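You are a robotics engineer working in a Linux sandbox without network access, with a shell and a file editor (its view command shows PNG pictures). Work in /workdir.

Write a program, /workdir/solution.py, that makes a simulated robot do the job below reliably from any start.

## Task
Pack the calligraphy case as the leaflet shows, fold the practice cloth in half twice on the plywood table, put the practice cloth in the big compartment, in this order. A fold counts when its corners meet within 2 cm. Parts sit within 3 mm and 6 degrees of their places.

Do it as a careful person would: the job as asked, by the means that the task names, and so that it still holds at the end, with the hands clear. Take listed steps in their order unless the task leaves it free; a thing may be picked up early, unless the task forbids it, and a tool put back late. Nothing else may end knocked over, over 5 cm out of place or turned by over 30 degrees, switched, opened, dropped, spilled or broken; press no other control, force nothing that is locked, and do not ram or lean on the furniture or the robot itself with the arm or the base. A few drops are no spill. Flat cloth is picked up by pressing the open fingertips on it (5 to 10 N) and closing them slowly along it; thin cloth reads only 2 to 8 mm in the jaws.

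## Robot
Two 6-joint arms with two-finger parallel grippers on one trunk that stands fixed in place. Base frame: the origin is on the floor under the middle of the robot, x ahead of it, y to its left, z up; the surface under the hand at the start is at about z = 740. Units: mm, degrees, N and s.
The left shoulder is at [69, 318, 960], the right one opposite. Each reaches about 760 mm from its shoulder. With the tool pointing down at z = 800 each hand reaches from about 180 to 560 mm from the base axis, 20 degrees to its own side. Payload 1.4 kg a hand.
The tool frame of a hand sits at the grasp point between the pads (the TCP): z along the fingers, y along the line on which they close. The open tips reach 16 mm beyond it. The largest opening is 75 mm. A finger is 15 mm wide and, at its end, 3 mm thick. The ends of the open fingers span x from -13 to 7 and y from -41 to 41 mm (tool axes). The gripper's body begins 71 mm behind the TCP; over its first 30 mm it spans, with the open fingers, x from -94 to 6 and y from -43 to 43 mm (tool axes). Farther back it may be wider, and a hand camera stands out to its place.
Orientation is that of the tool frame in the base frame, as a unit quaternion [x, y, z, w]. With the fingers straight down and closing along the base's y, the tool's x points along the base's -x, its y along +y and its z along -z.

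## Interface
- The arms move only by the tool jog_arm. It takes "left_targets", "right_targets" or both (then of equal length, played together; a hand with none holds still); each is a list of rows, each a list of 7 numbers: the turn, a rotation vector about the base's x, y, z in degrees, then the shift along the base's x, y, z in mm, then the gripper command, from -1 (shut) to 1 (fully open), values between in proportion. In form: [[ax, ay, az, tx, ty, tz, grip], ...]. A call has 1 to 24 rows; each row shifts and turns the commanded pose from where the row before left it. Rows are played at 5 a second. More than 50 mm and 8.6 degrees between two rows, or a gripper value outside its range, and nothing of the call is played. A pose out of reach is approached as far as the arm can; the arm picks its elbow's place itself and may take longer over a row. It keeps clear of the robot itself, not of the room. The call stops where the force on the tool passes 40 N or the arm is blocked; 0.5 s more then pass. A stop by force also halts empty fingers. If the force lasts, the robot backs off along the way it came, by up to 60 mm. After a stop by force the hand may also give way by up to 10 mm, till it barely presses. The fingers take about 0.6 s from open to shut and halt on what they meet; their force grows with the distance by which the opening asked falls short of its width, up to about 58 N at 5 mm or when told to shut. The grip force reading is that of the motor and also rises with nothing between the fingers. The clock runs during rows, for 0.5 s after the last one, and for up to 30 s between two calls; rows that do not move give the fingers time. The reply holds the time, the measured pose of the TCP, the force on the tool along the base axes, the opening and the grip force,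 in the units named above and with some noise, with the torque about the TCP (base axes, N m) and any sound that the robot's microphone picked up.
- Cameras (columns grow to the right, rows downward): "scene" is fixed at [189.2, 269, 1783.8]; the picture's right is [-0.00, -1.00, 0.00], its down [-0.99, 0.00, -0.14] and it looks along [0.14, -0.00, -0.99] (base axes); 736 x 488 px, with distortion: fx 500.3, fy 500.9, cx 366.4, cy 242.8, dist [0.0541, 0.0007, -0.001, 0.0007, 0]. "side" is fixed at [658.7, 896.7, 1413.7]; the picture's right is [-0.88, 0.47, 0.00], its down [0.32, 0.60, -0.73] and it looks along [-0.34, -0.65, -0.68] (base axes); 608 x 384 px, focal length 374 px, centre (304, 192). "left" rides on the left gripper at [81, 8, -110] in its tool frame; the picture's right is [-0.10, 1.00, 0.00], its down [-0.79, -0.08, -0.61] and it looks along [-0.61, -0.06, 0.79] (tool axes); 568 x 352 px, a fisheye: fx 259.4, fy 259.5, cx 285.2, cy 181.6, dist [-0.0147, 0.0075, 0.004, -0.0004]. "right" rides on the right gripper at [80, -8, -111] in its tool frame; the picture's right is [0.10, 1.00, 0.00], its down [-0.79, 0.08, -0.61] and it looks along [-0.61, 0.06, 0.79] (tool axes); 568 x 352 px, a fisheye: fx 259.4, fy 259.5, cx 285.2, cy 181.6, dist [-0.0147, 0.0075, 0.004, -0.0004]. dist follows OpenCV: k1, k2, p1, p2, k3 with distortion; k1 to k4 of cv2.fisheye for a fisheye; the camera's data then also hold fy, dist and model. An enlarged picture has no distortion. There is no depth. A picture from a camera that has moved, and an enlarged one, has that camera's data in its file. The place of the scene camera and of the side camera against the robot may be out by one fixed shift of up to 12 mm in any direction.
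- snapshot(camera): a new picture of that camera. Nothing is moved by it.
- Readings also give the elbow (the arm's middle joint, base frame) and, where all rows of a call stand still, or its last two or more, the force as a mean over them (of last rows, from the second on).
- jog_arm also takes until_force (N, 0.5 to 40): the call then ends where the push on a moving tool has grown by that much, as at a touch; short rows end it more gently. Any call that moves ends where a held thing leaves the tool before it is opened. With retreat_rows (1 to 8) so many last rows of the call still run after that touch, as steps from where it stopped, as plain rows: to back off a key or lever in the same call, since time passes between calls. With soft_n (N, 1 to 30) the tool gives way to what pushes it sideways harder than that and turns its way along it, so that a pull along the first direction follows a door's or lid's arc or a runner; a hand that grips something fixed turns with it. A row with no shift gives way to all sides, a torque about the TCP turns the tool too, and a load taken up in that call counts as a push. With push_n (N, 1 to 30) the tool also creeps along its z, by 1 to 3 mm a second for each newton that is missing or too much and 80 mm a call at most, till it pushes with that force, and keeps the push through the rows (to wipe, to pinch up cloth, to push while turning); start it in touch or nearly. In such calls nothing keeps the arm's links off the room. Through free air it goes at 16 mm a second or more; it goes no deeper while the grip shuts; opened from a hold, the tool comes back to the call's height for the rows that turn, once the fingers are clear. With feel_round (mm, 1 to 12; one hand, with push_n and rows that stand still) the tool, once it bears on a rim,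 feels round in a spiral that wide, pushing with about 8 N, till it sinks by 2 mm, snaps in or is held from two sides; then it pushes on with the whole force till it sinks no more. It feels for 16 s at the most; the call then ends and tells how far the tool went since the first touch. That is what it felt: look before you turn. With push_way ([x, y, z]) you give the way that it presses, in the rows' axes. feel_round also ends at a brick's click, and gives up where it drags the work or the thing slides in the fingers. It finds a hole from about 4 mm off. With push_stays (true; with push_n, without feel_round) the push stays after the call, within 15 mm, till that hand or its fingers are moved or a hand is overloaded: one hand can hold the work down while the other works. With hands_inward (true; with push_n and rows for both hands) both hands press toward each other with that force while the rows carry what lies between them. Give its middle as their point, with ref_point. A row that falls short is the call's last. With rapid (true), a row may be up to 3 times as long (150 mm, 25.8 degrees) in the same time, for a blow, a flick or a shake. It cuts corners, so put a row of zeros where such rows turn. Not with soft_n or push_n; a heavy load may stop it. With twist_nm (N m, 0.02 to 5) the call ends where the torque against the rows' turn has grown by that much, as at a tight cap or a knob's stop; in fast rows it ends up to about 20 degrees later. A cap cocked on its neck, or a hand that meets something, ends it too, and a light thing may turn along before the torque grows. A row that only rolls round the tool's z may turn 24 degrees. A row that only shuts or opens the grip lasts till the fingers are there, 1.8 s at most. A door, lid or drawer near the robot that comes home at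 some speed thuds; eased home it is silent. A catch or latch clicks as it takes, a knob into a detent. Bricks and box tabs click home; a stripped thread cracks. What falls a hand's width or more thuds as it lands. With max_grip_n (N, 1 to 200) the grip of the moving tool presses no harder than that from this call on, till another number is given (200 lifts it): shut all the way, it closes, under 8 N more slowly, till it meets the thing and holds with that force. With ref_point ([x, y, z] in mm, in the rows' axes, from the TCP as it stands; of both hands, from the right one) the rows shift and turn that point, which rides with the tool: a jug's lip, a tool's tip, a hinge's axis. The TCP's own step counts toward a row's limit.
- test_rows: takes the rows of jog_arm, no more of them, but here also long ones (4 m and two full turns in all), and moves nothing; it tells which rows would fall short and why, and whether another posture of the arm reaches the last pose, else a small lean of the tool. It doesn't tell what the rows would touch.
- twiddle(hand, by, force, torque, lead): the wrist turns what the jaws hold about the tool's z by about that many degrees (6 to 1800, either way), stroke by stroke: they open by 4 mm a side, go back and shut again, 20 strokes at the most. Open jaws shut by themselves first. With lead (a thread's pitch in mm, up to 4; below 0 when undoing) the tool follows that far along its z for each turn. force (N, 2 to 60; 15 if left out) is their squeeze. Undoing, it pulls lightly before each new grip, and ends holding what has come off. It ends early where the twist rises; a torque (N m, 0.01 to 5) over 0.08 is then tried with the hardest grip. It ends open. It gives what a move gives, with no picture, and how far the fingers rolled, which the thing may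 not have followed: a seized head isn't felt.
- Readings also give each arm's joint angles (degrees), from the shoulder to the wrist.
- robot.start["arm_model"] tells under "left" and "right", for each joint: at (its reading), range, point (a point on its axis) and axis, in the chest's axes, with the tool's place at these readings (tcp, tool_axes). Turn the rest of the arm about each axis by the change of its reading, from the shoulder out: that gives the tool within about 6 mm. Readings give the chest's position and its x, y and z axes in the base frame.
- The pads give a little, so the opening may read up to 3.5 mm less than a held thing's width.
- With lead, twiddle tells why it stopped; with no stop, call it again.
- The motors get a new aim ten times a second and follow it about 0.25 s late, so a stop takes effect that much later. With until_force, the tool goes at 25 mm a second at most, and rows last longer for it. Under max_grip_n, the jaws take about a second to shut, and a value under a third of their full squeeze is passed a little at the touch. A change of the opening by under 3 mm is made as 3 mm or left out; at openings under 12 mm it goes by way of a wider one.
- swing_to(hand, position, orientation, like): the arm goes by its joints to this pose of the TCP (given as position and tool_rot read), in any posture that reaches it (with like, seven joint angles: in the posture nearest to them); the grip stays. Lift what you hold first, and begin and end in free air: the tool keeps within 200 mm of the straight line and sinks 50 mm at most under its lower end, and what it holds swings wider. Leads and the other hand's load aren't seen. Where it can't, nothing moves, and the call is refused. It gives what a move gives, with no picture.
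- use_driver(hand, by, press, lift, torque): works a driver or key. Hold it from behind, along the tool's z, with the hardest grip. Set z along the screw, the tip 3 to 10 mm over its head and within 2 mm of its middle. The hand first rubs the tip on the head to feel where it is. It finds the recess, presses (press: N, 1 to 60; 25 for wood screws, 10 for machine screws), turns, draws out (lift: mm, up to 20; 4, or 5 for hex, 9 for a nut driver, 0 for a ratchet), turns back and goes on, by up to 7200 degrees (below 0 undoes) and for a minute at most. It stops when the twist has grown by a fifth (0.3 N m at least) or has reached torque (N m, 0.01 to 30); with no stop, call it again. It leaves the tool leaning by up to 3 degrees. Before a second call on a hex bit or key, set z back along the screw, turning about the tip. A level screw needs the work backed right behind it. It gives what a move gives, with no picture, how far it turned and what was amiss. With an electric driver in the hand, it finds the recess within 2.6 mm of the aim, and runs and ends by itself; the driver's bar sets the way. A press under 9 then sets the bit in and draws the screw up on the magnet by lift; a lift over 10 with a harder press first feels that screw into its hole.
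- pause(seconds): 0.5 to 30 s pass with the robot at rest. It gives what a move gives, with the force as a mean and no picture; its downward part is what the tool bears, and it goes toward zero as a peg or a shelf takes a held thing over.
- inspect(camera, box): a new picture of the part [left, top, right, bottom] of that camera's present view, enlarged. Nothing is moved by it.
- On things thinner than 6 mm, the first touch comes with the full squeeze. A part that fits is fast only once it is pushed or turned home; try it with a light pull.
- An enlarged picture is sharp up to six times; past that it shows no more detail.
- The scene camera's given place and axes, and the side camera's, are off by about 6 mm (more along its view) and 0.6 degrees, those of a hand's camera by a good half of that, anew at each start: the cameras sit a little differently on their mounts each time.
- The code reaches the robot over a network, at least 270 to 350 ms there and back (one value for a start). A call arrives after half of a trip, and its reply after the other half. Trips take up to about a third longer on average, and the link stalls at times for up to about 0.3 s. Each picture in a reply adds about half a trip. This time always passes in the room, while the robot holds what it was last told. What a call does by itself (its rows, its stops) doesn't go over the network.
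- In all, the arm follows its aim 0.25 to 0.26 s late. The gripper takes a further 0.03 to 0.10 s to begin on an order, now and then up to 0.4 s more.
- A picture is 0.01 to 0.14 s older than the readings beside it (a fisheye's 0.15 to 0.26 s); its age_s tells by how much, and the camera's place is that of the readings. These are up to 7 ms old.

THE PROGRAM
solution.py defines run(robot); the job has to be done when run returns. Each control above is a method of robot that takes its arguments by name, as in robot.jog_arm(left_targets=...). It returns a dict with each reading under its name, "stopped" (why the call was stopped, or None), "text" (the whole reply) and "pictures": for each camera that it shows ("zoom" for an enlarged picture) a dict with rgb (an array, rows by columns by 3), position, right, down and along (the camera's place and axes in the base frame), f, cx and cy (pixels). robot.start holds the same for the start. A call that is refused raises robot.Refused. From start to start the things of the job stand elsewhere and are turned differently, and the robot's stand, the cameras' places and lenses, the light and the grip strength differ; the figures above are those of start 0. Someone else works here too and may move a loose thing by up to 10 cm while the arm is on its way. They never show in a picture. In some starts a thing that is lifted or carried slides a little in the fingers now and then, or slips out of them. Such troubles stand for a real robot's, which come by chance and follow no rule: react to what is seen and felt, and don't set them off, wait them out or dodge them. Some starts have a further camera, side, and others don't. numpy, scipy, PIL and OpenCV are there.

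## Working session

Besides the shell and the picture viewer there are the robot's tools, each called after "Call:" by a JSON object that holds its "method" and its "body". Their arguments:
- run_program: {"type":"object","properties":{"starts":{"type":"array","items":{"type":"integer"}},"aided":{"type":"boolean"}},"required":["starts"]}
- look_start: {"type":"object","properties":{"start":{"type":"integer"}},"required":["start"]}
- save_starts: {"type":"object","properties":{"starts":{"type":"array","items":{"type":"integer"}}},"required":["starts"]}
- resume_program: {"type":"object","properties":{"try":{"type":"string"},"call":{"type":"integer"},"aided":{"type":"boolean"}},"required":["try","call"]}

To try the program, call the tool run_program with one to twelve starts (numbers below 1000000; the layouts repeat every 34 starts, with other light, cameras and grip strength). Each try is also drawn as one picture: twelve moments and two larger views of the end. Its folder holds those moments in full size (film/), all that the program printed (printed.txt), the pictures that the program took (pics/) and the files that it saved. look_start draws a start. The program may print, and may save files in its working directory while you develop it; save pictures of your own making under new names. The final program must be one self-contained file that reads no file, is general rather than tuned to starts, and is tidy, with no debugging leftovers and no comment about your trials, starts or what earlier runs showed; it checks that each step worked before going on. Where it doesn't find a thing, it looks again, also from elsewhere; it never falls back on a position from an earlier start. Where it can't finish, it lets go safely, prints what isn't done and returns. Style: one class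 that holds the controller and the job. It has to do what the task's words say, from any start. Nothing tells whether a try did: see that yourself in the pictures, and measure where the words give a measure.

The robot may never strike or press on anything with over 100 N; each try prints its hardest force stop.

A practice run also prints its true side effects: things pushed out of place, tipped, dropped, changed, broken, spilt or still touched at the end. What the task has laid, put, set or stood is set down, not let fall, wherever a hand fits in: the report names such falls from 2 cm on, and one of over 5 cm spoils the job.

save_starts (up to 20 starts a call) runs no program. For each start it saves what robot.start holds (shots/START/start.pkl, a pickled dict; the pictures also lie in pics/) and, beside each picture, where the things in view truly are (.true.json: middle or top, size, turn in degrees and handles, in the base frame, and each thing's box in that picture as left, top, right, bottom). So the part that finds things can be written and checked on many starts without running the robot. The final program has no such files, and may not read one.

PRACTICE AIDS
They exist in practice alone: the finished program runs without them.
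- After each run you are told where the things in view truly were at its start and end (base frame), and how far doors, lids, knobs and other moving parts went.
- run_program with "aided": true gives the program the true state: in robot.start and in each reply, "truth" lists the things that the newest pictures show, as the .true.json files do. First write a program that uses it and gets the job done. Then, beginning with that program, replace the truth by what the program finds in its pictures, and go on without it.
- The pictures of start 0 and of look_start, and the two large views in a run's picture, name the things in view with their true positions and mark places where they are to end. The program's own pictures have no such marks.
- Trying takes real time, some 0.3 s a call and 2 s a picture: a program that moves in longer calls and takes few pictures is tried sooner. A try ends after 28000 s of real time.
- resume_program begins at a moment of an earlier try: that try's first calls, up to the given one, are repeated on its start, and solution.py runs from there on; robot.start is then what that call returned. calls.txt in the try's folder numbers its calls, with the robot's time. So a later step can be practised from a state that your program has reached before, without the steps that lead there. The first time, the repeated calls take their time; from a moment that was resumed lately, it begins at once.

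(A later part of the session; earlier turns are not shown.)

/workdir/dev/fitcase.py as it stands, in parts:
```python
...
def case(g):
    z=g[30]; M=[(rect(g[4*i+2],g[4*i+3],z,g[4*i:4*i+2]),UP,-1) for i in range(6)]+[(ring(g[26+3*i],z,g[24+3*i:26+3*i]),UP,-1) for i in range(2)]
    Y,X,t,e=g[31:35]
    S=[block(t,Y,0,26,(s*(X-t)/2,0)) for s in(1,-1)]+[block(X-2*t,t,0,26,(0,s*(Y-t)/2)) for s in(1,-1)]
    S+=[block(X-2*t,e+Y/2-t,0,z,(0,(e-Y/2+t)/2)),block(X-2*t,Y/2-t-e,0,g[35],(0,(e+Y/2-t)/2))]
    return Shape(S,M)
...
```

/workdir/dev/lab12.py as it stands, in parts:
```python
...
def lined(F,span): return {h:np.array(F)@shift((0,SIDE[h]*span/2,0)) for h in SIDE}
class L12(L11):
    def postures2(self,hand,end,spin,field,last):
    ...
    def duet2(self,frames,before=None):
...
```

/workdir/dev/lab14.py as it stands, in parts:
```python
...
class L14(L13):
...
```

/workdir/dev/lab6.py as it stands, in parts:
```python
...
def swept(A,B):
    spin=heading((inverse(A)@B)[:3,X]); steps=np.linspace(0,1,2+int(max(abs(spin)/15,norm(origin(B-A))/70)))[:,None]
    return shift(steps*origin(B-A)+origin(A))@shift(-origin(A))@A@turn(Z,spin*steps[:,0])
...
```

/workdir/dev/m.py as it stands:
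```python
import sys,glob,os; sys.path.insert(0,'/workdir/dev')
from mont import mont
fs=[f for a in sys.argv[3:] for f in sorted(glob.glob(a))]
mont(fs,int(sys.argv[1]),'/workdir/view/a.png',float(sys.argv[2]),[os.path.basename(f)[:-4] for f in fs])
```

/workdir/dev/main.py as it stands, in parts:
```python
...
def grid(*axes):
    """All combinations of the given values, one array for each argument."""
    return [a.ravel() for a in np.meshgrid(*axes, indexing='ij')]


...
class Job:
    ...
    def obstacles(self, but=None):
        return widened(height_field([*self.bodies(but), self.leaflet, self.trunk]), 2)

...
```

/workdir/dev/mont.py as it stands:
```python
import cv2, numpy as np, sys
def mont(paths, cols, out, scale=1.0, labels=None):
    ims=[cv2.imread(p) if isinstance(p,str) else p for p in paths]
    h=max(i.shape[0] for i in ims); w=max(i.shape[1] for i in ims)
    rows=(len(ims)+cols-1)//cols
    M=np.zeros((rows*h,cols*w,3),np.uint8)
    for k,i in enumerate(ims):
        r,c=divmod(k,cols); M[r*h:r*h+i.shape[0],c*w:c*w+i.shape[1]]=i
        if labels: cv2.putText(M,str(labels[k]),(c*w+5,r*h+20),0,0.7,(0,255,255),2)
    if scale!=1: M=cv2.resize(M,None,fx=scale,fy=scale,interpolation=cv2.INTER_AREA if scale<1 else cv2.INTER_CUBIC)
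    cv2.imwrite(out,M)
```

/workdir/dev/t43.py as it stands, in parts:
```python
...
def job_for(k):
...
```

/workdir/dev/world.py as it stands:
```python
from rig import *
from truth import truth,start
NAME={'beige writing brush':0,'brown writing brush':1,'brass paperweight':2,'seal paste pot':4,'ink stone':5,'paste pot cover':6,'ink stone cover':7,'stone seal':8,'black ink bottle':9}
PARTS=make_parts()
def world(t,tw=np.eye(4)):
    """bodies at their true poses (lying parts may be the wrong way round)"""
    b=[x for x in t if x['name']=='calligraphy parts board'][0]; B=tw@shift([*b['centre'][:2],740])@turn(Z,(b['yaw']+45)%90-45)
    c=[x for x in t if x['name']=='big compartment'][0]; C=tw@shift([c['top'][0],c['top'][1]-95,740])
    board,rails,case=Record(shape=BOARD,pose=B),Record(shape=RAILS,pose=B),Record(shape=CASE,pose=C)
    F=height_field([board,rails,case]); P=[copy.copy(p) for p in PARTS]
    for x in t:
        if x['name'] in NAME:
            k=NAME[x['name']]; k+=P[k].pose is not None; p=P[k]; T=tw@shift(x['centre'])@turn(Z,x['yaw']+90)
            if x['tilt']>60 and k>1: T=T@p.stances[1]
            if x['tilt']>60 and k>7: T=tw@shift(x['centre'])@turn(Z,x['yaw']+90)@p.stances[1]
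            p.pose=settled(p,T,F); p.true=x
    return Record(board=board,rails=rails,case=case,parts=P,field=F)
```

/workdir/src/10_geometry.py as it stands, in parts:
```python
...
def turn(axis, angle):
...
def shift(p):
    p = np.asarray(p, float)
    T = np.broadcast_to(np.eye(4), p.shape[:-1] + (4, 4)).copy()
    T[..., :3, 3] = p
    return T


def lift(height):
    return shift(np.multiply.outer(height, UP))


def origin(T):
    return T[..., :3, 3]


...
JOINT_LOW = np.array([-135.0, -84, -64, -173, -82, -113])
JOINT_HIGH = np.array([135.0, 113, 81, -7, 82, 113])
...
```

```bash
cd /workdir; cat src/40_control.py
```

```text
class Job:
    """The controller of the robot and the job that it does."""

    def __init__(self, robot):
        self.robot = robot
        self.random = np.random.default_rng(0)
        self.arms = {hand: self.new_arm(hand) for hand in SIDE}
        self.overhead = Record(pose=camera_pose(robot.start['pictures']['scene']))
        self.whites = {}
        self.case, self.board, self.rails, self.leaflet = (
            Record(shape=shape, pose=None) for shape in (CASE, BOARD, RAILS, LEAFLET))
        self.trunk = Record(shape=TRUNK, pose=np.eye(4))
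        self.table = None
        self.parts = make_parts()

    # ---------------------------------------------------------------------------------------- arms

    def new_arm(self, hand):
        start = self.robot.start
        pose = self.read_pose(start, hand)
        mount = inverse(pose) @ camera_pose(start['pictures'][hand])
        return Record(command=pose, q=backward(hand, pose), slack=np.zeros(6), grip=1.0,
                      gap=start[hand + '_finger_gap'], errors=ERROR_MEAN.copy(),
                      doubt=np.diag(ERROR_SPREAD ** 2), leads=LEADS.copy(), given_mount=mount,
                      mount=mount, held=None, hold=None, astray=False)

    @staticmethod
    def read_pose(reply, hand):
        T = shift(reply[hand + '_position'])
        T[:3, :3] = Rotation.from_quat(reply[hand + '_tool_rot']).as_matrix()
        return T

    def links(self, hand, errors=None):
        """The true angles of an arm's links."""
        arm = self.arms[hand]
        errors = arm.errors if errors is None else errors
        return arm.q + joint_errors(hand, arm.q, errors) + errors[LASH] * arm.slack

    def tool(self, hand):
        return true_pose(hand, self.links(hand), self.arms[hand].errors)

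    def readings_for(self, hand, links):
        errors = self.arms[hand].errors
        return links - joint_errors(hand, links - joint_errors(hand, links, errors), errors)

    def reach_margin(self, hand, T):
        """Degrees left to the nearest joint limit at these tool poses; negative out of reach."""
        errors = self.arms[hand].errors
        q = true_links(hand, T, errors) - errors[OFFSET]
        return np.nan_to_num(np.minimum(q - JOINT_LOW, JOINT_HIGH - q).min(-1), nan=-90.0)

    def note(self, reply):
        """Take over the readings of a reply. The local calibration fades with the way gone."""
        for hand, arm in self.arms.items():
            q = backward(hand, self.read_pose(reply, hand))
            gone = q - arm.q
            arm.q, arm.gap = q, reply[hand + '_finger_gap']
            kept = np.ones(36)
            kept[LOCAL] = np.exp(-norm(gone) / 50 - min(norm(gone), 1) / 12)
            arm.errors = arm.errors * kept
            arm.doubt = arm.doubt * np.outer(kept, kept) + np.diag((1 - kept ** 2) * ERROR_SPREAD ** 2)
        return reply

    def swing(self, hand, T):
        """Go through free air to a pose as it is read; this also fixes the commanded pose."""
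        arm = self.arms[hand]
        before = arm.q
        self.note(self.robot.swing_to(hand=hand, position=origin(T).tolist(),
                                      orientation=Rotation.from_matrix(T[:3, :3]).as_quat().tolist()))
        arm.command, arm.astray = T, False
        arm.slack = np.clip(arm.slack + (arm.q - before) / 0.25, -1, 1)

    @staticmethod
    def rows(start, poses, grip):
        before = np.concatenate([start[None], poses[:-1]])
        return np.c_[untwist(poses @ inverse(before))[:, :3], origin(poses) - origin(before),
                     np.broadcast_to(grip, len(poses))]

    def send(self, commands, grips=None, **options):
        """Play commanded poses, a row each, for one hand or both. False if they fell short.

        A stop makes the measured poses the commanded ones, for both arms.
        """
        rows = {hand: self.rows(self.arms[hand].command, poses, (grips or {}).get(hand, self.arms[hand].grip))
                for hand, poses in commands.items()}
        count = len(next(iter(commands.values())))
        for part in np.array_split(np.arange(count), -(-count // 24)):
            reply = self.note(self.robot.jog_arm(
                **{hand + '_targets': rows[hand][part].tolist() for hand in rows}, **options))
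            short = 'out of reach' in reply['text']
            for hand, arm in self.arms.items():
                if hand in rows:
                    arm.command, arm.grip = commands[hand][part[-1]], float(rows[hand][part[-1], 6])
                    arm.astray |= short or 'push_n' in options
                if reply['stopped'] or short and hand in rows:
                    arm.command = forward(hand, arm.q)
            if reply['stopped'] or short:
                return False
        return True

    def allowed(self, hand, T):
        """Whether the robot would let the tool go to a pose; it keeps well clear of its own body."""
        arm = self.arms[hand]
        aim = self.readings_for(hand, true_links(hand, shift((-4, 0, 0)) @ T, arm.errors))
        if np.isnan(aim).any():
            return True
        poses = forward(hand, np.linspace(backward(hand, arm.command), aim, 7)[1:])
        reply = self.robot.test_rows(**{hand + '_targets': self.rows(arm.command, poses, arm.grip).tolist()})
        return "robot's body" not in reply['text']

    def move(self, paths, pace=30.0, grips=None, learn=False):
        """Take one hand or both through true tool poses, by at most pace mm a row.

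        Each joint's command leads it by its friction and by what the load makes it sag, so that it
        arrives where it should. Slow moves through free air can teach the leads.
        """
        ways, counts = {}, 1
        for hand, path in paths.items():
            way = true_links(hand, np.reshape(path, (-1, 4, 4)), self.arms[hand].errors)
            if self.reach_margin(hand, np.reshape(path, (-1, 4, 4))).min() < -2.5:
                raise RuntimeError(f'a pose is out of the {hand} arm\'s reach')
            ways[hand] = way = np.vstack([self.links(hand), way])
            poses = forward(hand, way)
            steps = untwist(inverse(poses[:-1]) @ poses[1:])
            need = np.max([norm(steps[:, 3:]), 5 * norm(steps[:, :3]),
                           4 * np.abs(np.diff(way, axis=0)).max(1)], 0)
            counts = np.maximum(counts, np.ceil(need / pace).astype(int))
        aims = {}
        for hand, way in ways.items():
            arm = self.arms[hand]
            links = np.vstack([np.linspace(a, b, n + 1)[1:] for a, b, n in zip(way, way[1:], counts)])
            sense, offsets = np.zeros(6), []
            for leg in np.diff(way, axis=0):
                sense = np.where(np.abs(leg) > 0.04, np.sign(leg), sense)
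                arm.slack = np.where(sense == 0, arm.slack, sense)
                lead = (arm.leads[0] * (1 - sense) + arm.leads[1] * (1 + sense)) / 2
                offsets.append(lead - arm.errors[LASH] * arm.slack)
            aim = self.readings_for(hand, links) + np.repeat(offsets, counts, 0)
            if arm.held:
                torque = arm.held.mass * 9.81 * levers(hand, links, origin(arm.hold)) / 1000
                aim += np.degrees(torque / STIFFNESS)
            aim = np.clip(aim, JOINT_LOW + 0.3, JOINT_HIGH - 0.3)
            aims[hand] = np.vstack([backward(hand, arm.command), aim, aim[-1]])
        done = self.send(self.within_row_limits(aims), grips)
        for hand, way in ways.items():
            leg, short = way[-1] - way[-2], np.clip(way[-1] - self.links(hand), -0.6, 0.6)
            if done and learn:
                leads = self.arms[hand].leads + 0.35 * short * np.array([leg < -0.3, leg > 0.3])
                self.arms[hand].leads = LEADS * np.clip(leads / LEADS, 0.5, 1.7)
        return done

    @staticmethod
    def within_row_limits(aims):
        """Commanded poses along joint angles, with every step that is too long for a row halved."""
        while True:
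            poses = {hand: forward(hand, q) for hand, q in aims.items()}
            steps = np.array([untwist(inverse(T[:-1]) @ T[1:]) for T in poses.values()])
            long = np.flatnonzero(((norm(steps[..., :3]) > 8.4) | (norm(steps[..., 3:]) > 49)).any(0))
            if not len(long):
                return {hand: T[1:] for hand, T in poses.items()}
            aims = {hand: np.insert(q, long + 1, (q[long] + q[long + 1]) / 2, 0)
                    for hand, q in aims.items()}

    def set_gap(self, hand, gap, rows=1, **options):
        """Open or shut the fingers to a gap, over so many rows, with the arm at rest."""
        arm = self.arms[hand]
        grips = np.linspace(arm.grip, np.clip(gap / 37.5 - 1, -1, 1), rows + 1)[1:]
        return self.send({hand: np.repeat(arm.command[None], rows, 0)}, {hand: grips}, **options)

    def bodies(self, but=None):
        """The things whose places are known."""
        things = [self.case, self.board, self.rails, *self.parts]
        return [thing for thing in things if thing.pose is not None and thing is not but]

    def obstacles(self, but=None):
        return widened(height_field([*self.bodies(but), self.leaflet, self.trunk]), 2)

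    def raised(self, hand, T, height):
        """The pose that much higher, and tilted or drawn inward where the arm needs that."""
        bearing = turn(Z, heading(origin(T) - shoulder(hand)))
        lean, inward = grid(np.arange(-30, 61, 2), (0, 0.3, 0.6))
        poses = (shift(origin(T)) @ bearing @ shift(height * np.c_[-inward, 0 * lean, 1 + 0 * lean])
                 @ turn(Y, -lean) @ inverse(bearing) @ shift(-origin(T)) @ T)
        cost = np.abs(lean) + 60 * inward - 100 * np.minimum(self.reach_margin(hand, poses), 2.5)
        return poses[cost.argmin()]

    def route(self, hand, T):
        """The lowest and straightest way to a pose that keeps the hand and its load clear."""
        arm, here = self.arms[hand], self.tool(hand)
        field = self.obstacles(arm.held)
        points = hand_points(arm.gap, 75 - arm.gap)[0]
        if arm.held:
            points = np.vstack([points, apply(arm.hold, arm.held.skin[:300])])
        best = (-np.inf, None)
        for rise, inward in sorted(zip(*grid(np.arange(0, 200, 10), (0, 50, 100, 150))), key=sum):
            level = min(here[2, 3], T[2, 3]) + rise
            path = [self.raised(hand, E, level - E[2, 3]) if level > E[2, 3] else E for E in (here, T)]
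            if inward:
                middle = true_pose(hand, true_links(hand, np.array(path), arm.errors).mean(0), arm.errors)
                path.insert(1, shift(inward * unit((shoulder(hand) - origin(middle)) * (1, 1, 0))) @ middle)
            if self.reach_margin(hand, np.array(path)).min() > -2:
                links = true_links(hand, np.array(path), arm.errors)
                way = np.linspace(links[:-1], links[1:], 24).reshape(-1, 6)
                room = headroom(field, apply(true_pose(hand, way, arm.errors), points)).min()
                if room > best[0] + 3 or room > 16:
                    best = room, path
                if room > 16:
                    break
        return [*(best[1] or []), T]

    def travel(self, hand, T, gap=None):
        """Go to a pose through free air. If the command has gone astray, fix it on arrival."""
        arm = self.arms[hand]
        grips = None if gap is None else {hand: min(gap / 37.5 - 1, 1)}
        done = self.move({hand: self.route(hand, T)}, 24 if arm.held else 36, grips)
        if done and (arm.astray or norm(origin(self.tool(hand) - T)) > 9):
            with suppress(self.robot.Refused):
                self.swing(hand, forward(hand, arm.q))
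        return done

    def park(self, hand, bearing=PARKED[0]):
        """Take an arm out of the way, to its own side."""
        q = np.r_[SIDE[hand] * bearing, PARKED[1:]]
        arm = self.arms[hand]
        if np.abs(arm.q - q)[1:4].max() > 8 or SIDE[hand] * arm.q[0] < bearing - 8:
            self.travel(hand, true_pose(hand, q, arm.errors))

    # ------------------------------------------------------------------------------------- cameras

    def white(self, camera, picture):
        if camera not in self.whites:
            self.whites[camera] = white_point(picture['rgb'])
        return self.whites[camera]

    def scene_view(self, centre=None, width=None):
        """A picture from above: all of it, or enlarged so that it spans width mm about a point."""
        if centre is None:
            picture = self.robot.snapshot(camera='scene')['pictures']['scene']
            return make_view(picture, self.overhead, white=self.white('scene', picture))
        lens = self.robot.start['pictures']['scene']
        size = np.array(lens['rgb'].shape[1::-1], float)
        seen = apply(inverse(self.overhead.pose), centre)
        box = size * np.clip(width * lens['f'] / seen[2] / size[0], 1 / 6, 1)
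        corner = np.clip(pixels(lens, seen) - box / 2, 0, size - box)
        reply = self.robot.inspect(camera='scene', box=np.r_[corner, corner + box].astype(int).tolist())
        picture = reply['pictures']['zoom']
        given = inverse(camera_pose(lens)) @ camera_pose(picture)
        return make_view(picture, self.overhead, given, self.whites['scene'])

    def hand_view(self, hand):
        """A picture from a hand at rest, on a carrier that stands for the tool."""
        arm = self.arms[hand]
        for _ in range(4):
            picture = self.robot.snapshot(camera=hand)['pictures'][hand]
            pose = camera_pose(picture) @ inverse(arm.given_mount)
            crept = norm(origin(pose) - origin(forward(hand, arm.q)))
            arm.q = backward(hand, pose)
            if crept < 1.0:
                break
        return make_view(picture, Record(pose=self.tool(hand)), arm.mount, self.white(hand, picture),
                         [gripper_blocker(arm.gap)])

    def tool_doubt(self, hand):
        """How the tool's pose varies with the arm's errors, and the covariance that results."""
        arm = self.arms[hand]
        back = inverse(self.tool(hand))
        varied = [true_pose(hand, self.links(hand, e), e) for e in arm.errors + 0.01 * np.eye(36)]
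        slope = untwist(back @ np.array(varied)).T / 0.01
        return slope, slope @ arm.doubt @ slope.T + np.diag([0.02] * 3 + [0.05] * 3) ** 2

    def localise(self, hand, view, landmarks, others=()):
        """Find the tool's pose from the landmarks in its picture and calibrate the arm with it."""
        arm, tool = self.arms[hand], view.carrier
        slope, doubt = self.tool_doubt(hand)
        expected, best = tool.pose, None
        spread = np.sqrt(np.diag(doubt))
        blur = view.picture['f'] * (np.radians(spread[:3].max()) + spread[3:].max() / 250)
        span = float(np.clip(2 * blur, 4, 30))
        for attempt in range(16 if span > 10 else 4):
            scatter = self.random.multivariate_normal(np.zeros(6), doubt) * min(attempt, 2) * 0.6
            tool.pose = expected @ twist(scatter)
            if span > 10 or attempt:
                u, v = np.degrees(best_slide(view, landmarks, max(span, 10), others) / view.picture['f'])
                tool.pose = tool.pose @ view.mount @ twist([v, -u, 0, 0, 0, 0]) @ inverse(view.mount)
            reaches = [r for r in (10, 7, 5) if r < span or attempt] + [4, 3, 2]
            fit = align([view], landmarks, [unknown(tool, doubt, expected)], reaches, others, 6)
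            fit.met, fit.pose = fit.share @ fit.count / max(fit.count.sum(), 1), tool.pose
            if best is None or fit.met > best.met:
                best = fit
            if best.met > 0.75:
                break
        found = best.met > 0.6 and best.count.sum() > 40
        if found:
            gain = arm.doubt @ slope.T
            weight = best.information @ np.linalg.inv(np.eye(6) + doubt @ best.information)
            arm.errors = arm.errors + gain @ np.linalg.solve(doubt, untwist(inverse(expected) @ best.pose))
            left = arm.doubt - gain @ weight @ gain.T
            arm.doubt = (left + left.T) / 2
        tool.pose = self.tool(hand)
        return found

    def find_mount(self, hand, picture):
        """Fit the camera's place on the hand to the outline of the fingers."""
        arm = self.arms[hand]
        fingers = Record(shape=finger_outline(arm.gap), pose=np.eye(4))
        camera = Record(pose=None)
        view, best = make_view(picture, camera), (0, arm.mount)
        for depth in (0, 3, -3):
            camera.pose = arm.given_mount @ lift(depth)
            slide = best_slide(view, [fingers], 16, spacing=3) * 115 / picture['f']
            camera.pose = camera.pose @ shift([*-slide, 0])
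            prior = unknown(camera, [0.3] * 3 + [3] * 3, arm.given_mount)
            fit = align([view], [fingers], [prior], [6, 4, 3, 2, 2], spacing=2)
            best = max(best, (fit.share[0], camera.pose), key=lambda pair: pair[0])
        arm.mount = best[1]
        return best[0]

    # --------------------------------------------------------------------------- case, board, arms

    def find_furniture(self):
        """Locate the case and the board; their known sizes also set the scene camera right."""
        flat = [1e-3, 1e-3, 3, 20, 20, 1e-3]
        given = self.overhead.pose
        for _ in range(3):
            whole = self.scene_view()
            self.case.pose = find_slab(whole, 240, 366, 24, lambda rgb: tints(rgb)[..., 0])
            self.board.pose = find_slab(whole, 330, 240, BOARD_TOP, lambda rgb: tints(rgb) @ (-1, 1, 0))
            bodies = [self.case, self.board]
            unknowns = [unknown(body, flat) for body in bodies]
            unknowns.append(unknown(self.overhead, [0.5, 0.5, 0.4, 4, 4, 8], given))
            align([whole], bodies, unknowns, [4, 3, 2, 2], spacing=3)
            views = [self.scene_view(origin(body.pose), 600) for body in bodies]
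            fit = align(views, bodies, unknowns, [4, 3, 2, 2], spacing=3)
            if fit.share.min() > 0.55:
                self.rails.pose = self.board.pose
                self.leaflet.pose = find_leaflet(whole, self.case)
                self.table = find_table(whole, bodies)
                return whole
        raise RuntimeError('the case or the parts board was not found')

    def landmarks(self):
        return [self.case, self.board]

    def gaze(self, hand, target, height, swivel=0.0, tilt=10.0):
        """A tool pose at a height over the table, with the camera looking toward the target."""
        yaw = heading(target - shoulder(hand))
        for back in range(0, 400, 20):
            place = apply(turn(Z, yaw), (-back, 0, 0)) + (*target[:2], TABLE + height)
            T = hand_pose(place, yaw + swivel, tilt)
            if self.reach_margin(hand, T) > 4:
                break
        return T

    def calibrate(self, hand):
        """Show the case to an arm's camera from several poses, then the board to the left one."""
        side, case, board = SIDE[hand], self.case.pose, self.board.pose
        stops = [(apply(case, (-40, 60 * side, 0)), 190, 0, 10),
                 (apply(case, (-60, 40 + 90 * side, 0)), 140, 40 * side, 25),
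                 (apply(case, (-30, 70 + 130 * side, 0)), 130, -30 * side, 0)]
        if hand == 'left':
            stops += [(apply(board, (-30, -60, 0)), 190, 0, 10), (apply(board, (0, 0, 0)), 160, 40, 25)]
        found = 0
        for number, stop in enumerate(stops):
            self.swing(hand, self.gaze(hand, *stop))
            self.note(self.robot.pause(seconds=1.0))
            view = self.hand_view(hand)
            if not number:
                self.find_mount(hand, view.picture)
                view.mount = self.arms[hand].mount
            found += self.localise(hand, view, self.landmarks(), self.bodies())
        if found < 2:
            raise RuntimeError(f'the {hand} camera does not recognise the case')
```

```bash
cd /workdir; python dev/m.py 3 0.9 runs/036_start3/x01* runs/036_start207/x01* runs/036_start207/x03* runs/036_start3/x04* runs/036_start37/x04* runs/036_start173/x04* runs/036_start37/x06* runs/036_start37/x07* runs/036_start37/x08*; cat dev/lab.py | head -60; cat src/20_vision.py | sed -n 1,110p
```

```text
from trace_ import *
import re
def start_number(): return int(re.search(r'start(\d+)',os.getcwd()).group(1))
BALLS=np.array([(0,0,0,22),(-22,0,-38,36),(-44,0,-92,62),(81,0,-110,24),(40,0,-105,14)],float)
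def balls(hand,T):
    F=chain(hand,backward(hand,T)); e,b,w=(origin(F[k]) for k in(2,3,4))
    P=np.concatenate([np.stack([e+t*(b-e) for t in(0,.25,.5,.75,1)]+[w],-2),apply(T,BALLS[:,:3])],-2)
    return P,np.r_[55,45,45,45,55,55,BALLS[:,3]]
def tip(point,yaw,tilt):
    T=hand_pose(np.zeros(3),yaw,tilt); return shift(point)@lift(5.6*np.abs(T[...,2,0]))@T@lift(-16)
TILTS=np.arange(-40,41,5)
class Lab(Job):
    shots=0
    def setup(s):
        for hand in SIDE: s.swing(hand, forward(hand, PARKED * [SIDE[hand], 1, 1, 1, 1, 1]))
        s.find_furniture()
        c=s.true('calligraphy case',s.robot.start['truth']); 
        s.tw=s.case.pose@inverse(shift([*c['centre'][:2],740])) if c else s.case.pose@inverse(shift([*(np.array(s.true('big compartment')['top'][:2])-(0,95)),740]))
        for h in ('right','left'): s.calibrate(h); s.park(h,20)
    def true(s,name,t=None):
        x=[x for x in (t or STATE.truth) if x['name']==name]; return x[0] if x else None
    def corners(s): return apply(s.tw,s.true('practice cloth')['own_corners'])
    def shot(s,tag,centre=None,width=600,cam='scene'):
        if cam=='scene': p=s.scene_view(centre,width).picture
        elif cam=='side':
            if 'side' not in s.robot.start['pictures']: return
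            L=s.robot.start['pictures']['side']; X_=apply(inverse(camera_pose(L)),centre); size=np.array(L['rgb'].shape[1::-1]); box=size*min(1,width*L['f']/X_[2]/size[0]); c=np.clip(pixels(L,X_)-box/2,0,size-box)
            p=s.robot.inspect(camera='side',box=np.r_[c,c+box].astype(int).tolist())['pictures']['zoom']
        else: p=s.robot.snapshot(camera=cam)['pictures'][cam]
        cv2.imwrite(f'x{s.shots:02d}_{tag}.png',p['rgb'][:,:,::-1]); s.shots+=1
        c=s.true('practice cloth')
        if c and cam in('scene','left'): log('CLOTH',tag,s.corners().round().astype(int).tolist(),c.get('lies_open'),c['top_z'])
    def note(s,r): s.last=r; return Job.note(s,r)
    def options(s,hand,C,y,field,level):
        spin,tilt=grid((90,-90),TILTS); T=C@tip((0,y,0),spin,tilt); extra=0
        if not level:
            bearing=turn(Z,heading(apply(C,(0,y,0))-shoulder(hand))); lean=np.array([0,8,16,24,-10,-20]); P=shift(apply(C,(0,y,0)))@bearing
            T=(P@turn(Y,-lean)@inverse(P))[:,None]@T; extra=(lean[:,None]/8)**2
        else: T=T[None]
        pts,keep=hand_points(40); pts=pts[pts[:,2]<-50]
        m=np.minimum(s.reach_margin(hand,T),s.reach_margin(hand,lift(15)@T)); room=headroom(field,apply(T,pts)).min(-1)
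        cost=np.where((m>3)&(room>10),(tilt/12)**2+np.maximum(0,10-m)+extra,np.inf); k=cost.argmin(0); n=np.arange(len(spin))
        return T[k,n],cost[k,n]
    def pair(s,C,half,field,level=False):
        """cost[spinL,spinR], poses"""
        (TL,cl),(TR,cr)=s.options('left',C,half,field,level),s.options('right',C,-half,field,level)
        PL,r=balls('left',TL); PR,_=balls('right',TR)
        d=(norm(PL[:,None,:,None]-PR[None,:,None,:])-r[:,None]-r).min((2,3)); n=len(TILTS)
        c=np.nan_to_num(cl[:,None]+cr+np.where(d>15,np.maximum(0,40-d)/3,np.inf),nan=np.inf,posinf=np.inf)
        out={}
        for a in(0,1):
            for b in(0,1):
                cc=c[a*n:a*n+n,b*n:b*n+n]; i,j=np.unravel_index(cc.argmin(),cc.shape); out[a,b]=cc[i,j],{'left':TL[a*n+i],'right':TR[b*n+j]},(TILTS[i],TILTS[j])
        return out
    def field(s): return np.maximum(height_field([s.case,s.board,s.rails,s.leaflet]),widened(height_field([s.trunk]),14))
    def choreo(s,frames,half):
        F=s.field(); P=[s.pair(C,half,F,k==0) for k,C in enumerate(frames)]
        key=min(P[0],key=lambda k:sum(p[k][0] for p in P))
        return sum(p[key][0] for p in P),[p[key][1] for p in P],(key,[tuple(map(int,p[key][2])) for p in P])
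    def press(s,hands,force):
# ------------------------------------------------------------------------------------------ shapes

def rectangle(length, width, z, at=(0, 0)):
    corners = ((1, 1), (-1, 1), (-1, -1), (1, -1))
    return np.array([[at[0] + a * length / 2, at[1] + b * width / 2, z] for a, b in corners], float)


def block(length, width, bottom, top, at=(0, 0)):
    return np.vstack([rectangle(length, width, z, at) for z in (bottom, top)])


def circle(radius, z, at=(0, 0), count=32):
    a = np.arange(count) * 2 * np.pi / count
    return np.c_[at[0] + radius * np.cos(a), at[1] + radius * np.sin(a), np.full(count, float(z))]


def lathe(*profile, count=32):
    return np.vstack([circle(radius, z, count=count) for radius, z in profile])


def make_shape(solids, marks=()):
    """A union of convex solids (point sets), with the edges that can show in a picture.

    A mark is a closed line on the surface: its points, the normal of its face (None for a band
    round the shape) and its polarity (1 if it is darker inside, else 0).
    """
    planes, edges = [], []
    for points in solids:
        hull = ConvexHull(points)
        planes.append(np.unique(hull.equations.round(5), axis=0))
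        for i, (corners, neighbours) in enumerate(zip(hull.simplices, hull.neighbors)):
            for k, j in enumerate(neighbours):
                n1, n2 = hull.equations[i, :3], hull.equations[j, :3]
                if j > i and n1 @ n2 < 0.9999:
                    a, b = points[np.delete(corners, k)]
                    if np.cross(n1, n2) @ (b - a) < 0:
                        a, b = b, a
                    edges.append([*a, *b, *n1, *n2, n1 @ n2 < 0.8, 0])
    for points, normal, polarity in marks:
        for a, b in zip(points, np.roll(points, -1, 0)):
            n = unit((a + b) / 2 - points.mean(0)) if normal is None else normal
            edges.append([*a, *b, *n, *n, 1, polarity])
    e = np.array(edges, float)
    return Record(solids=list(solids), points=np.vstack(solids), planes=planes, a=e[:, :3],
                  b=e[:, 3:6], n1=e[:, 6:9], n2=e[:, 9:12], sharp=e[:, 12] > 0, polarity=e[:, 13],
                  polished=False)


def skin(shape, spacing):
    """Points spread over the surfaces of a shape's solids, in no order."""
    points = [shape.points]
    for solid in shape.solids:
        for a, b, c in solid[ConvexHull(solid).simplices]:
            steps = np.linspace(0, 1, 2 + int(norm(np.array([b - a, c - a, c - b])).max() / spacing))
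            u, v = grid(steps, steps)
            points.append((a + np.outer(u, b - a) + np.outer(v, c - a))[u + v < 1.001])
    points = np.vstack(points)
    kept = np.unique(np.round(points / spacing), axis=0, return_index=True)[1]
    return points[np.random.default_rng(0).permutation(kept)]


def ray_depth(shape, eye, rays):
    """How far each unit ray from the eye goes before it enters the shape; infinite if it misses."""
    depth = np.full(len(rays), np.inf)
    for planes in shape.planes:
        slope = rays @ planes[:, :3].T
        slope[np.abs(slope) < 1e-9] = 1e-9
        t = -(planes[:, :3] @ eye + planes[:, 3] + 0.05) / slope
        enter, leave = np.where(slope < 0, t, -np.inf).max(1), np.where(slope > 0, t, np.inf).min(1)
        depth = np.where((enter < leave) & (leave > 0), np.minimum(depth, enter), depth)
    return depth


def hidden(body, eye, points):
    """Which of the points the body hides from the eye."""
    back = inverse(body.pose)
    eye = apply(back, eye)
    sight = apply(back, points) - eye
    rays, out = unit(sight), np.zeros(len(points), bool)
    centre = body.shape.points.mean(0)
    near = norm(np.cross(centre - eye, rays)) < norm(body.shape.points - centre).max()
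    if near.any():
        out[near] = ray_depth(body.shape, eye, rays[near]) < norm(sight[near]) - 0.4
    return out


# ---------------------------------------------------------------------------------------- pictures

def camera_pose(picture):
    T = shift(picture['position'])
    axes = np.array([picture[k] for k in ('right', 'down', 'along')], float).T
    T[:3, :3] = Rotation.from_matrix(axes).as_matrix()
    return T


def make_view(picture, carrier, mount=np.eye(4), white=None, blockers=()):
    """A picture from a camera that sits at mount on a carrier (anything with a pose).

    The blockers are shapes that ride on the carrier and hide part of the picture.
    """
    smooth = cv2.GaussianBlur((picture['rgb'].astype(np.float32) / 255) ** 0.75, (0, 0), 0.7)
    return Record(picture=picture, image=smooth, carrier=carrier, mount=mount, white=white,
                  blockers=blockers)


def riders(view):
    return [Record(shape=shape, pose=view.carrier.pose) for shape in view.blockers]


def eye_pose(view):
```

View /workdir/view/a.png

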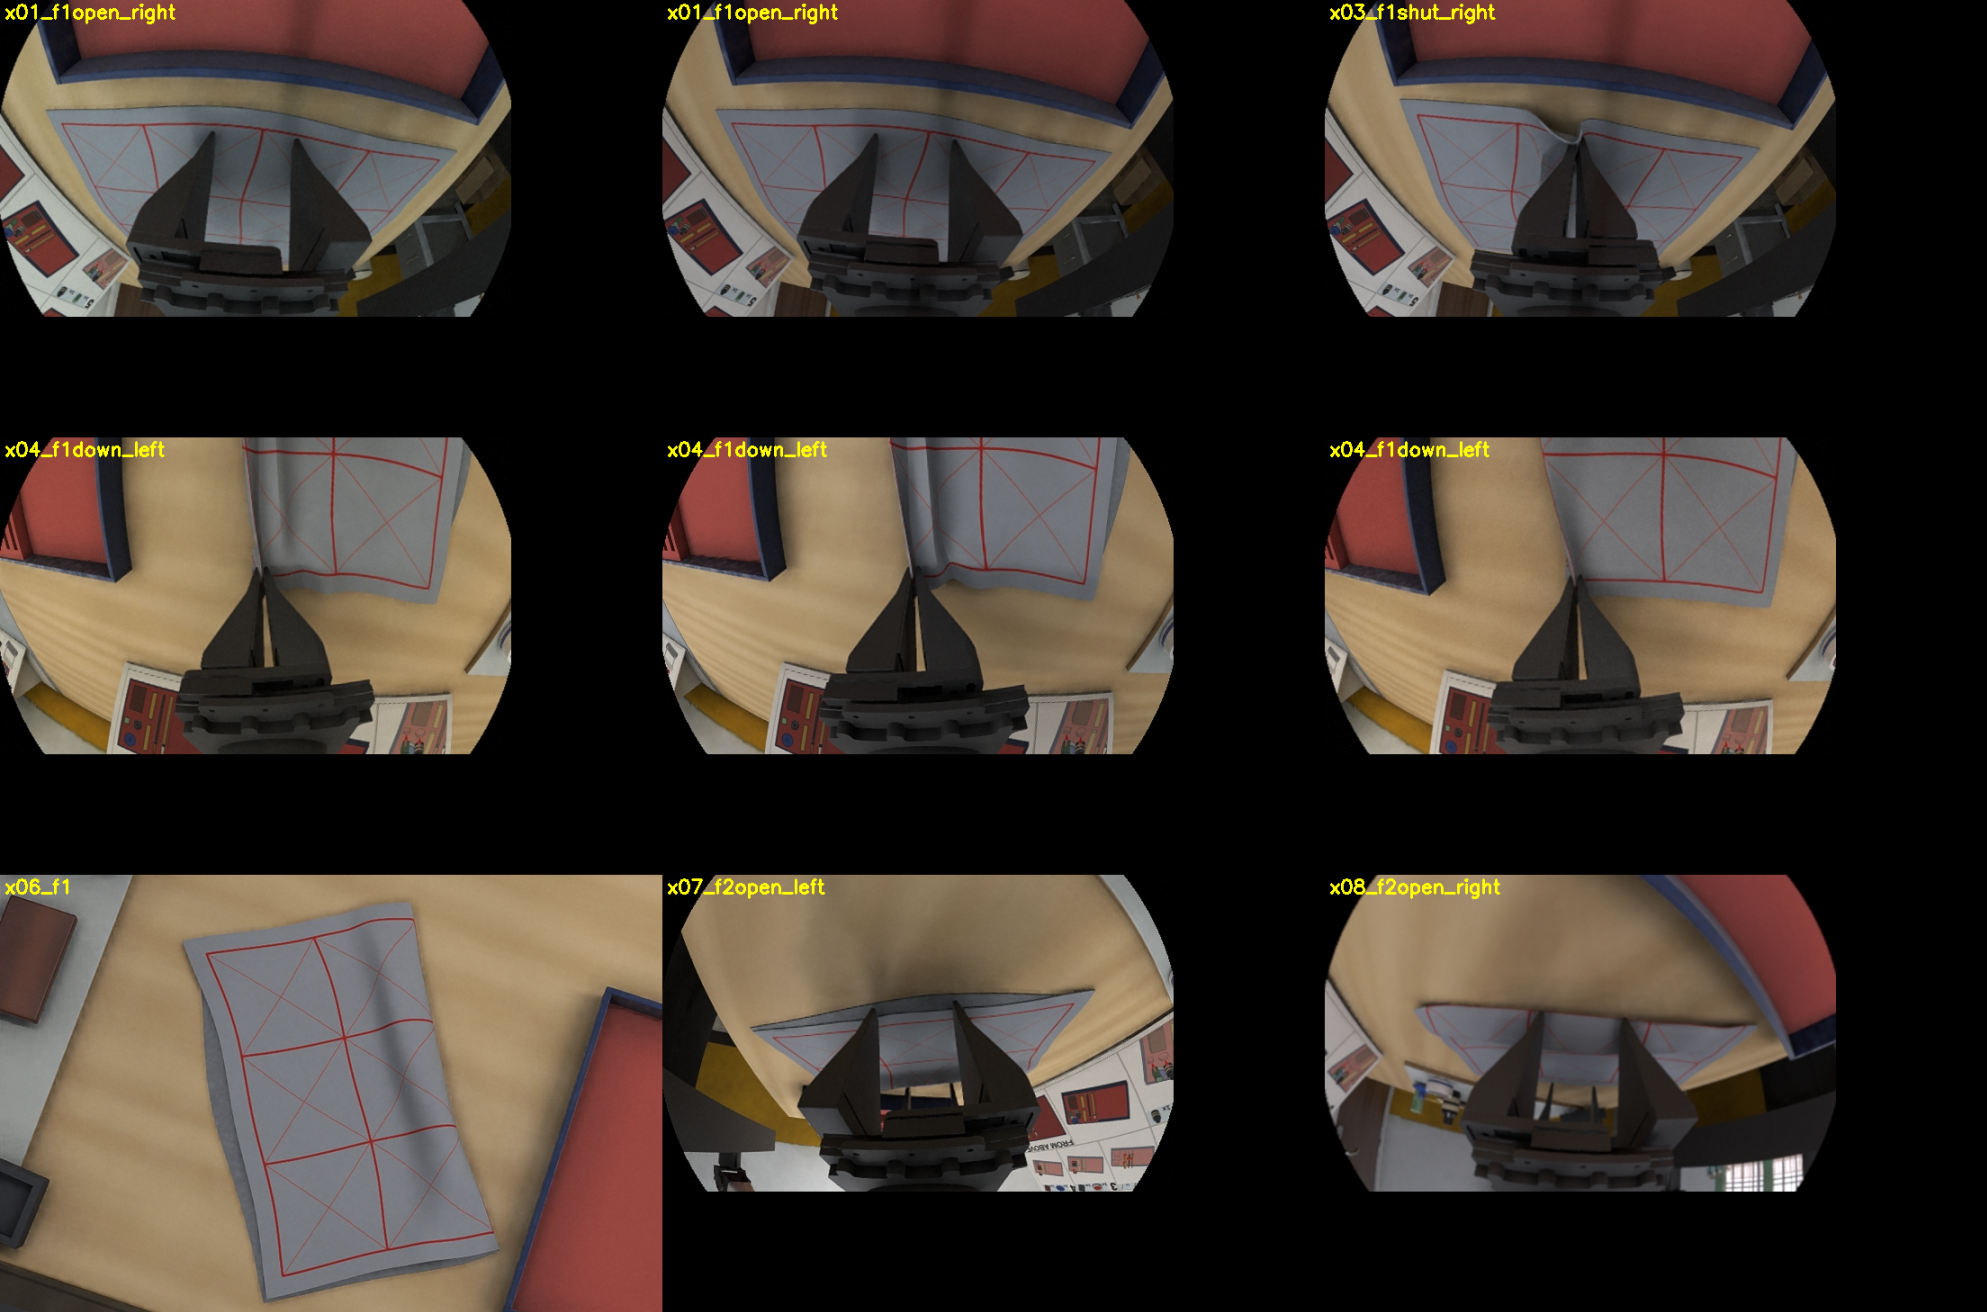

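```bash
cd /workdir/dev; cat > t73.py <<'E'
from lab14 import *
from t43 import job_for
seen=set()
for k in range(34):
    j=job_for(k); j.__class__=L14; cx,cy=origin(j.case.pose)[:2].round()
    if (cx,cy) in seen: continue
    seen.add((cx,cy)); C0=shift(j.C.mean(0))@turn(Z,-1.4); out=[]
    j.move=lambda *a,**k:0
    for th in (55,68):
        sn,cs=np.sin(np.radians(th)),np.cos(np.radians(th)); ex,ey=85*cs+137*sn,85*sn+137*cs
        H=shift((max(cx-188,250)+ex,cy+188+8+ey,741))@turn(Z,th); span=204; a=151
        j.E=E=H@shift((-45,0,0)); j.d,j.a,j.spn=-1,a,span; j.rgrip=np.eye(4); j.rroll=90
        j.plan=p=j.duet2(lined([C0,lift(25)@C0,lift(a/2)@C0,*swept(lift(a+36)@C0,E@shift((a+10,0,a+22)))@turn(Y,-20)],span))
        r='-'
        if np.isfinite(p.cost):
            try:
                pts=[(-10,a+8,40),(5,a-20,40),(a/2,a/2,40),(a-22,24,40),(a-5,8,40),(a+20,5,40)]
                q=j.way(pts); A=40-np.array(q.angles)[:,[1,3]]; r=f'{p.cost:.0f} {c_(A[1])}{c_(A[-1])}'
            except RuntimeError: r=f'{p.cost:.0f} x'
        F=H@turn(Z,-90); f=lined([F],150); fl=j.obstacles()
        L=j.postures2('left',f['left'][0],-90,fl,None); R=[j.postures2('right',f['right'][0],s,fl,None) for s in(90,-90)]
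        L2=j.postures2('left',f['left'][0],90,fl,None)
        ok=[int(L.angles[:,0].max(initial=-99)),int(-L2.angles[:,0].min(initial=99))]
        out.append(f'{r} out{ok} R{[int(np.abs(x.angles[:,0]).min(initial=99)) for x in R]}'.replace(' ','').ljust(44))
    print(str(k).rjust(2),int(cx),int(cy),*out,flush=True)
print(JOINT_LOW,JOINT_HIGH)
E
time python t73.py; sed -n 95,189p ../src/10_geometry.py
```

```text
 0 398 -140 28[40,55][20,25]out[-10,30]R[15,99]          33xout[20,35]R[10,99]                       
 1 398 -290 13xout[30,35]R[0,99]                         25xout[45,35]R[0,99]                        
 2 398 -190 19[40,45][10,25]out[5,35]R[5,99]             23xout[30,35]R[0,99]                        
 5 448 -140 38[40,55][15,25]out[-10,30]R[15,99]          44xout[20,35]R[15,99]                       
 6 348 -190 17[40,45][10,25]out[5,35]R[5,99]             22xout[30,35]R[0,99]                        
 7 348 -90 45[40,65][20,25]out[-99,25]R[25,99]          51[30,65][10,30]out[5,35]R[20,99]           
 9 348 -290 13xout[30,35]R[0,99]                         26xout[45,35]R[0,99]                        
10 448 -190 22[40,45][15,25]out[5,30]R[5,99]             29xout[30,35]R[5,99]                        
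11 348 -240 13[40,40][10,30]out[20,35]R[0,99]            23xout[45,35]R[0,99]                        
16 498 -190 38[40,55][40,25]out[0,15]R[15,99]            46xout[30,35]R[10,99]                       
21 398 -240 13[40,40][10,30]out[20,35]R[0,99]            23xout[45,35]R[0,99]                        
22 348 -140 26[40,55][20,25]out[-10,30]R[15,99]          30xout[20,35]R[10,99]                       
29 398 -90 53[40,65][20,25]out[-99,25]R[25,99]          63xout[5,35]R[20,99]                        
32 448 -240 15[40,40][15,25]out[20,35]R[0,99]            25xout[45,35]R[0,99]                        
[-135.  -84.  -64. -173.  -82. -113.] [135. 113.  81.  -7.  82. 113.]
    return [a.ravel() for a in np.meshgrid(*axes, indexing='ij')]


# -------------------------------------------------------------------------------------- kinematics

SIDE = {'left': 1, 'right': -1}
DOWN = turn(Y, 180)
JOINT_AXES = (Z, Y, Y, Y, X, Z)
LINKS = ((20, 0, 0), (0, 0, 264), (245, 0, 60), (0, 0, -74), (0, 0, 0))
WRIST = np.array([-44.0, 0.0, -166.3])
JOINT_LOW = np.array([-135.0, -84, -64, -173, -82, -113])
JOINT_HIGH = np.array([135.0, 113, 81, -7, 82, 113])
PARKED = np.array([75.0, 10, 0, -12, 0, 0])

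# How far a command must lead a joint to move it against its friction, backward and forward, and
# the stiffness of the joints in N m a radian.
LEADS = np.array([[-0.35, -1.27, -0.9, -0.72, -0.72, -0.7], [0.35, 0.93, 0.66, 0.72, 0.72, 0.7]])
STIFFNESS = np.array([80.0, 80, 80, 10, 10, 10])

# An arm's errors, six numbers each: joint offsets, their local part, bending under the hand's
# weight, backlash, the place of the shoulder and the place of the tool.
OFFSET, LOCAL, BEND, LASH, BASE, TOOL = (slice(k, k + 6) for k in range(0, 36, 6))
ERROR_MEAN = np.r_[np.zeros(12), 0, 0, 0, 0.65, 0.65, 0, -0.18, -0.1, -0.03, -0.2, -0.2, -0.45,
                   np.zeros(12)]
ERROR_SPREAD = np.r_[1, 1.5, 1.5, 2.5, 2, 2, 0.08, 0.1, 0.1, 0.2, 0.2, 0.25,
                     0, 0.05, 0.05, 0.25, 0.3, 0, 0.04, 0.05, 0.05, 0.1, 0.1, 0.2,
                     0.7, 0.9, 0.3, 9, 6, 5, 0.4, 0.4, 0.4, 2, 2, 4]


def shoulder(hand):
    return np.array([60.0, 300.0 * SIDE[hand], 960.0])


def chain(hand, q):
    """The frames of the six joints and of the tool."""
    frames = [shift(shoulder(hand)) @ turn(Z, q[..., 0])]
    for j, link in enumerate(LINKS, 1):
        frames.append(frames[-1] @ shift(link) @ turn(JOINT_AXES[j], q[..., j]))
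    return frames + [frames[-1] @ DOWN @ shift(-WRIST)]


def forward(hand, q):
    return chain(hand, q)[-1]


def backward(hand, T):
    """The joint angles of a tool pose, with the elbow up; NaN out of reach."""
    wrist = apply(T, WRIST) - shoulder(hand)
    azimuth = heading(wrist)
    M = turn(Z, -azimuth) @ T @ DOWN
    sway = np.arcsin(np.clip(-M[..., 1, 2], -1, 1))
    pitch = np.arctan2(M[..., 0, 2], M[..., 2, 2])
    roll = np.arctan2(M[..., 1, 0], M[..., 1, 1])
    out = norm(wrist[..., :2]) - 20 + 74 * np.sin(pitch)
    up = wrist[..., 2] + 74 * np.cos(pitch)
    upper, fore, span = 264.0, np.hypot(245, 60), np.hypot(out, up)
    with np.errstate(invalid='ignore'):
        rise = np.arccos((upper ** 2 + span ** 2 - fore ** 2) / (2 * upper * span))
        bend = np.arccos((upper ** 2 + fore ** 2 - span ** 2) / (2 * upper * fore))
    q1 = np.pi / 2 - np.arctan2(up, out) - rise
    q2 = np.pi / 2 + np.arctan2(60, 245) - bend
    return np.degrees(np.stack([np.radians(azimuth), q1, q2, pitch - q1 - q2, sway, roll], -1))


def levers(hand, q, point):
    """How far a point in tool axes rises for a radian of each joint."""
    frames = chain(hand, q)
    point = apply(frames[-1], point)
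    return np.stack([np.cross(F[..., :3, axis], point - origin(F))[..., 2]
                     for F, axis in zip(frames, JOINT_AXES)], -1)


def joint_errors(hand, q, errors):
    """What the links' true angles differ from the readings by, backlash aside."""
    return errors[OFFSET] + errors[LOCAL] - errors[BEND] * levers(hand, q, WRIST + 75 * UP) / 100


def stand(hand, errors):
    return shift(shoulder(hand)) @ twist(errors[BASE]) @ shift(-shoulder(hand))


def true_pose(hand, links, errors):
    """Where the tool truly is at these true angles of the links."""
    return stand(hand, errors) @ forward(hand, links) @ twist(errors[TOOL])


def true_links(hand, T, errors):
    return backward(hand, inverse(stand(hand, errors)) @ T @ inverse(twist(errors[TOOL])))


def hand_pose(position, yaw=0, tilt=0):
    """The tool turned by yaw from closing along y, its fingers tilted away from its camera."""
    return shift(position) @ turn(Z, yaw) @ turn(Y, -np.asarray(tilt, float)) @ DOWN


real	0m48.684s
user	0m45.162s
sys	0m3.283s
```

```bash
cd /workdir/dev; cat > t74.py <<'E'
from lab14 import *
from t43 import job_for
import sys
seen=set()
for k in range(34):
    j=job_for(k); j.__class__=L14; cx,cy=origin(j.case.pose)[:2].round()
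    if (cx,cy) in seen: continue
    seen.add((cx,cy))
    if len(seen)%2!=int(sys.argv[1]): continue
    C0=shift(j.C.mean(0))@turn(Z,-1.4); out=[]; fl=j.obstacles(); j.obstacles=lambda:fl
    for th in (20,32,44,56):
      for x0 in (230,265,300,335):
        if x0<cx-195: continue
        sn,cs=np.sin(np.radians(th)),np.cos(np.radians(th)); ex,ey=85*cs+137*sn,85*sn+137*cs
        H=shift((x0+ex,cy+188+8+ey,741))@turn(Z,th); span=170; a=151
        F=H@turn(Z,-90); f=lined([F],160)
        L=j.postures2('left',f['left'][0],-90,fl,None); R=[j.postures2('right',f['right'][0],s,fl,None) for s in(90,-90)]; L2=j.postures2('left',f['left'][0],90,fl,None)
        ok=[int(L.angles[:,0].max(initial=-99)),int(-L2.angles[:,0].min(initial=99))]
        if max(ok)<20 or not any(len(x.angles) for x in R): continue
        E=H@shift((-50,0,0)); best=None
        for sp in zip(*grid((90,-90),(90,-90))):
            if not np.isfinite(j.duet2(lined([C0],span),Record(spins=sp,last=[None,None])).cost): continue
            p=j.duet2(lined([E@shift((a+10,0,a+22))@turn(Y,-40),E@shift((-20,0,5))@turn(Y,-45)],span),Record(spins=sp,last=[(0,0),(0,0)]))
            if np.isfinite(p.cost) and (best is None or p.cost<best.cost): best=p
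        if best: r=45-best.angles[-1][[1,3]]; out.append((min(r),-best.cost,f'{th}/{x0}:{c_(r)}c{best.cost:.0f}o{max(ok)}{"*" if ok[0]>=20 else ""}'))
    out.sort(reverse=True); print(str(k).rjust(2),int(cx),int(cy),*[o[2] for o in out[:5]],flush=True)
E
export OMP_NUM_THREADS=1; time (python t74.py 0 > o1.txt & python t74.py 1 > o2.txt; wait); cat o1.txt o2.txt
```

```text
 1 398 -290 56/300:[35,35]c44o25* 44/265:[25,40]c15o20
 5 448 -140 44/265:[25,40]c16o20 56/300:[40,25]c29o20 56/265:[20,30]c29o25
 7 348 -90 56/265:[20,30]c43o25 44/230:[15,35]c36o25 32/230:[10,35]c30o20
10 448 -190 56/300:[40,30]c22o20 44/265:[25,40]c15o20 56/265:[20,30]c33o30
16 498 -190
22 348 -140 56/300:[40,35]c24o20 44/265:[25,40]c16o20 56/265:[20,30]c29o25 32/230:[10,35]c28o20
32 448 -240 56/300:[40,30]c25o20 44/265:[25,40]c14o20 56/265:[20,25]c37o30*
 0 398 -140 44/265:[25,40]c16o20 56/300:[40,25]c29o20 56/265:[20,30]c29o25 32/230:[10,35]c28o20
 2 398 -190 56/300:[40,30]c22o20 44/265:[25,40]c15o20 56/265:[20,30]c33o30 20/230:[10,35]c31o20
 6 348 -190 56/300:[40,30]c22o20 44/265:[25,40]c15o20 56/265:[20,30]c33o30 20/230:[10,35]c31o20
 9 348 -290 56/300:[35,35]c44o25* 44/265:[25,40]c15o20
11 348 -240 56/300:[40,30]c25o20 44/265:[25,40]c14o20 56/265:[20,25]c37o30*
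21 398 -240 56/300:[40,30]c25o20 44/265:[25,40]c14o20 56/265:[20,25]c37o30*
29 398 -90 56/265:[20,30]c43o25 44/230:[15,35]c36o25 32/230:[10,35]c30o20
real	0m31.356s
user	0m55.117s
sys	0m1.356s
```

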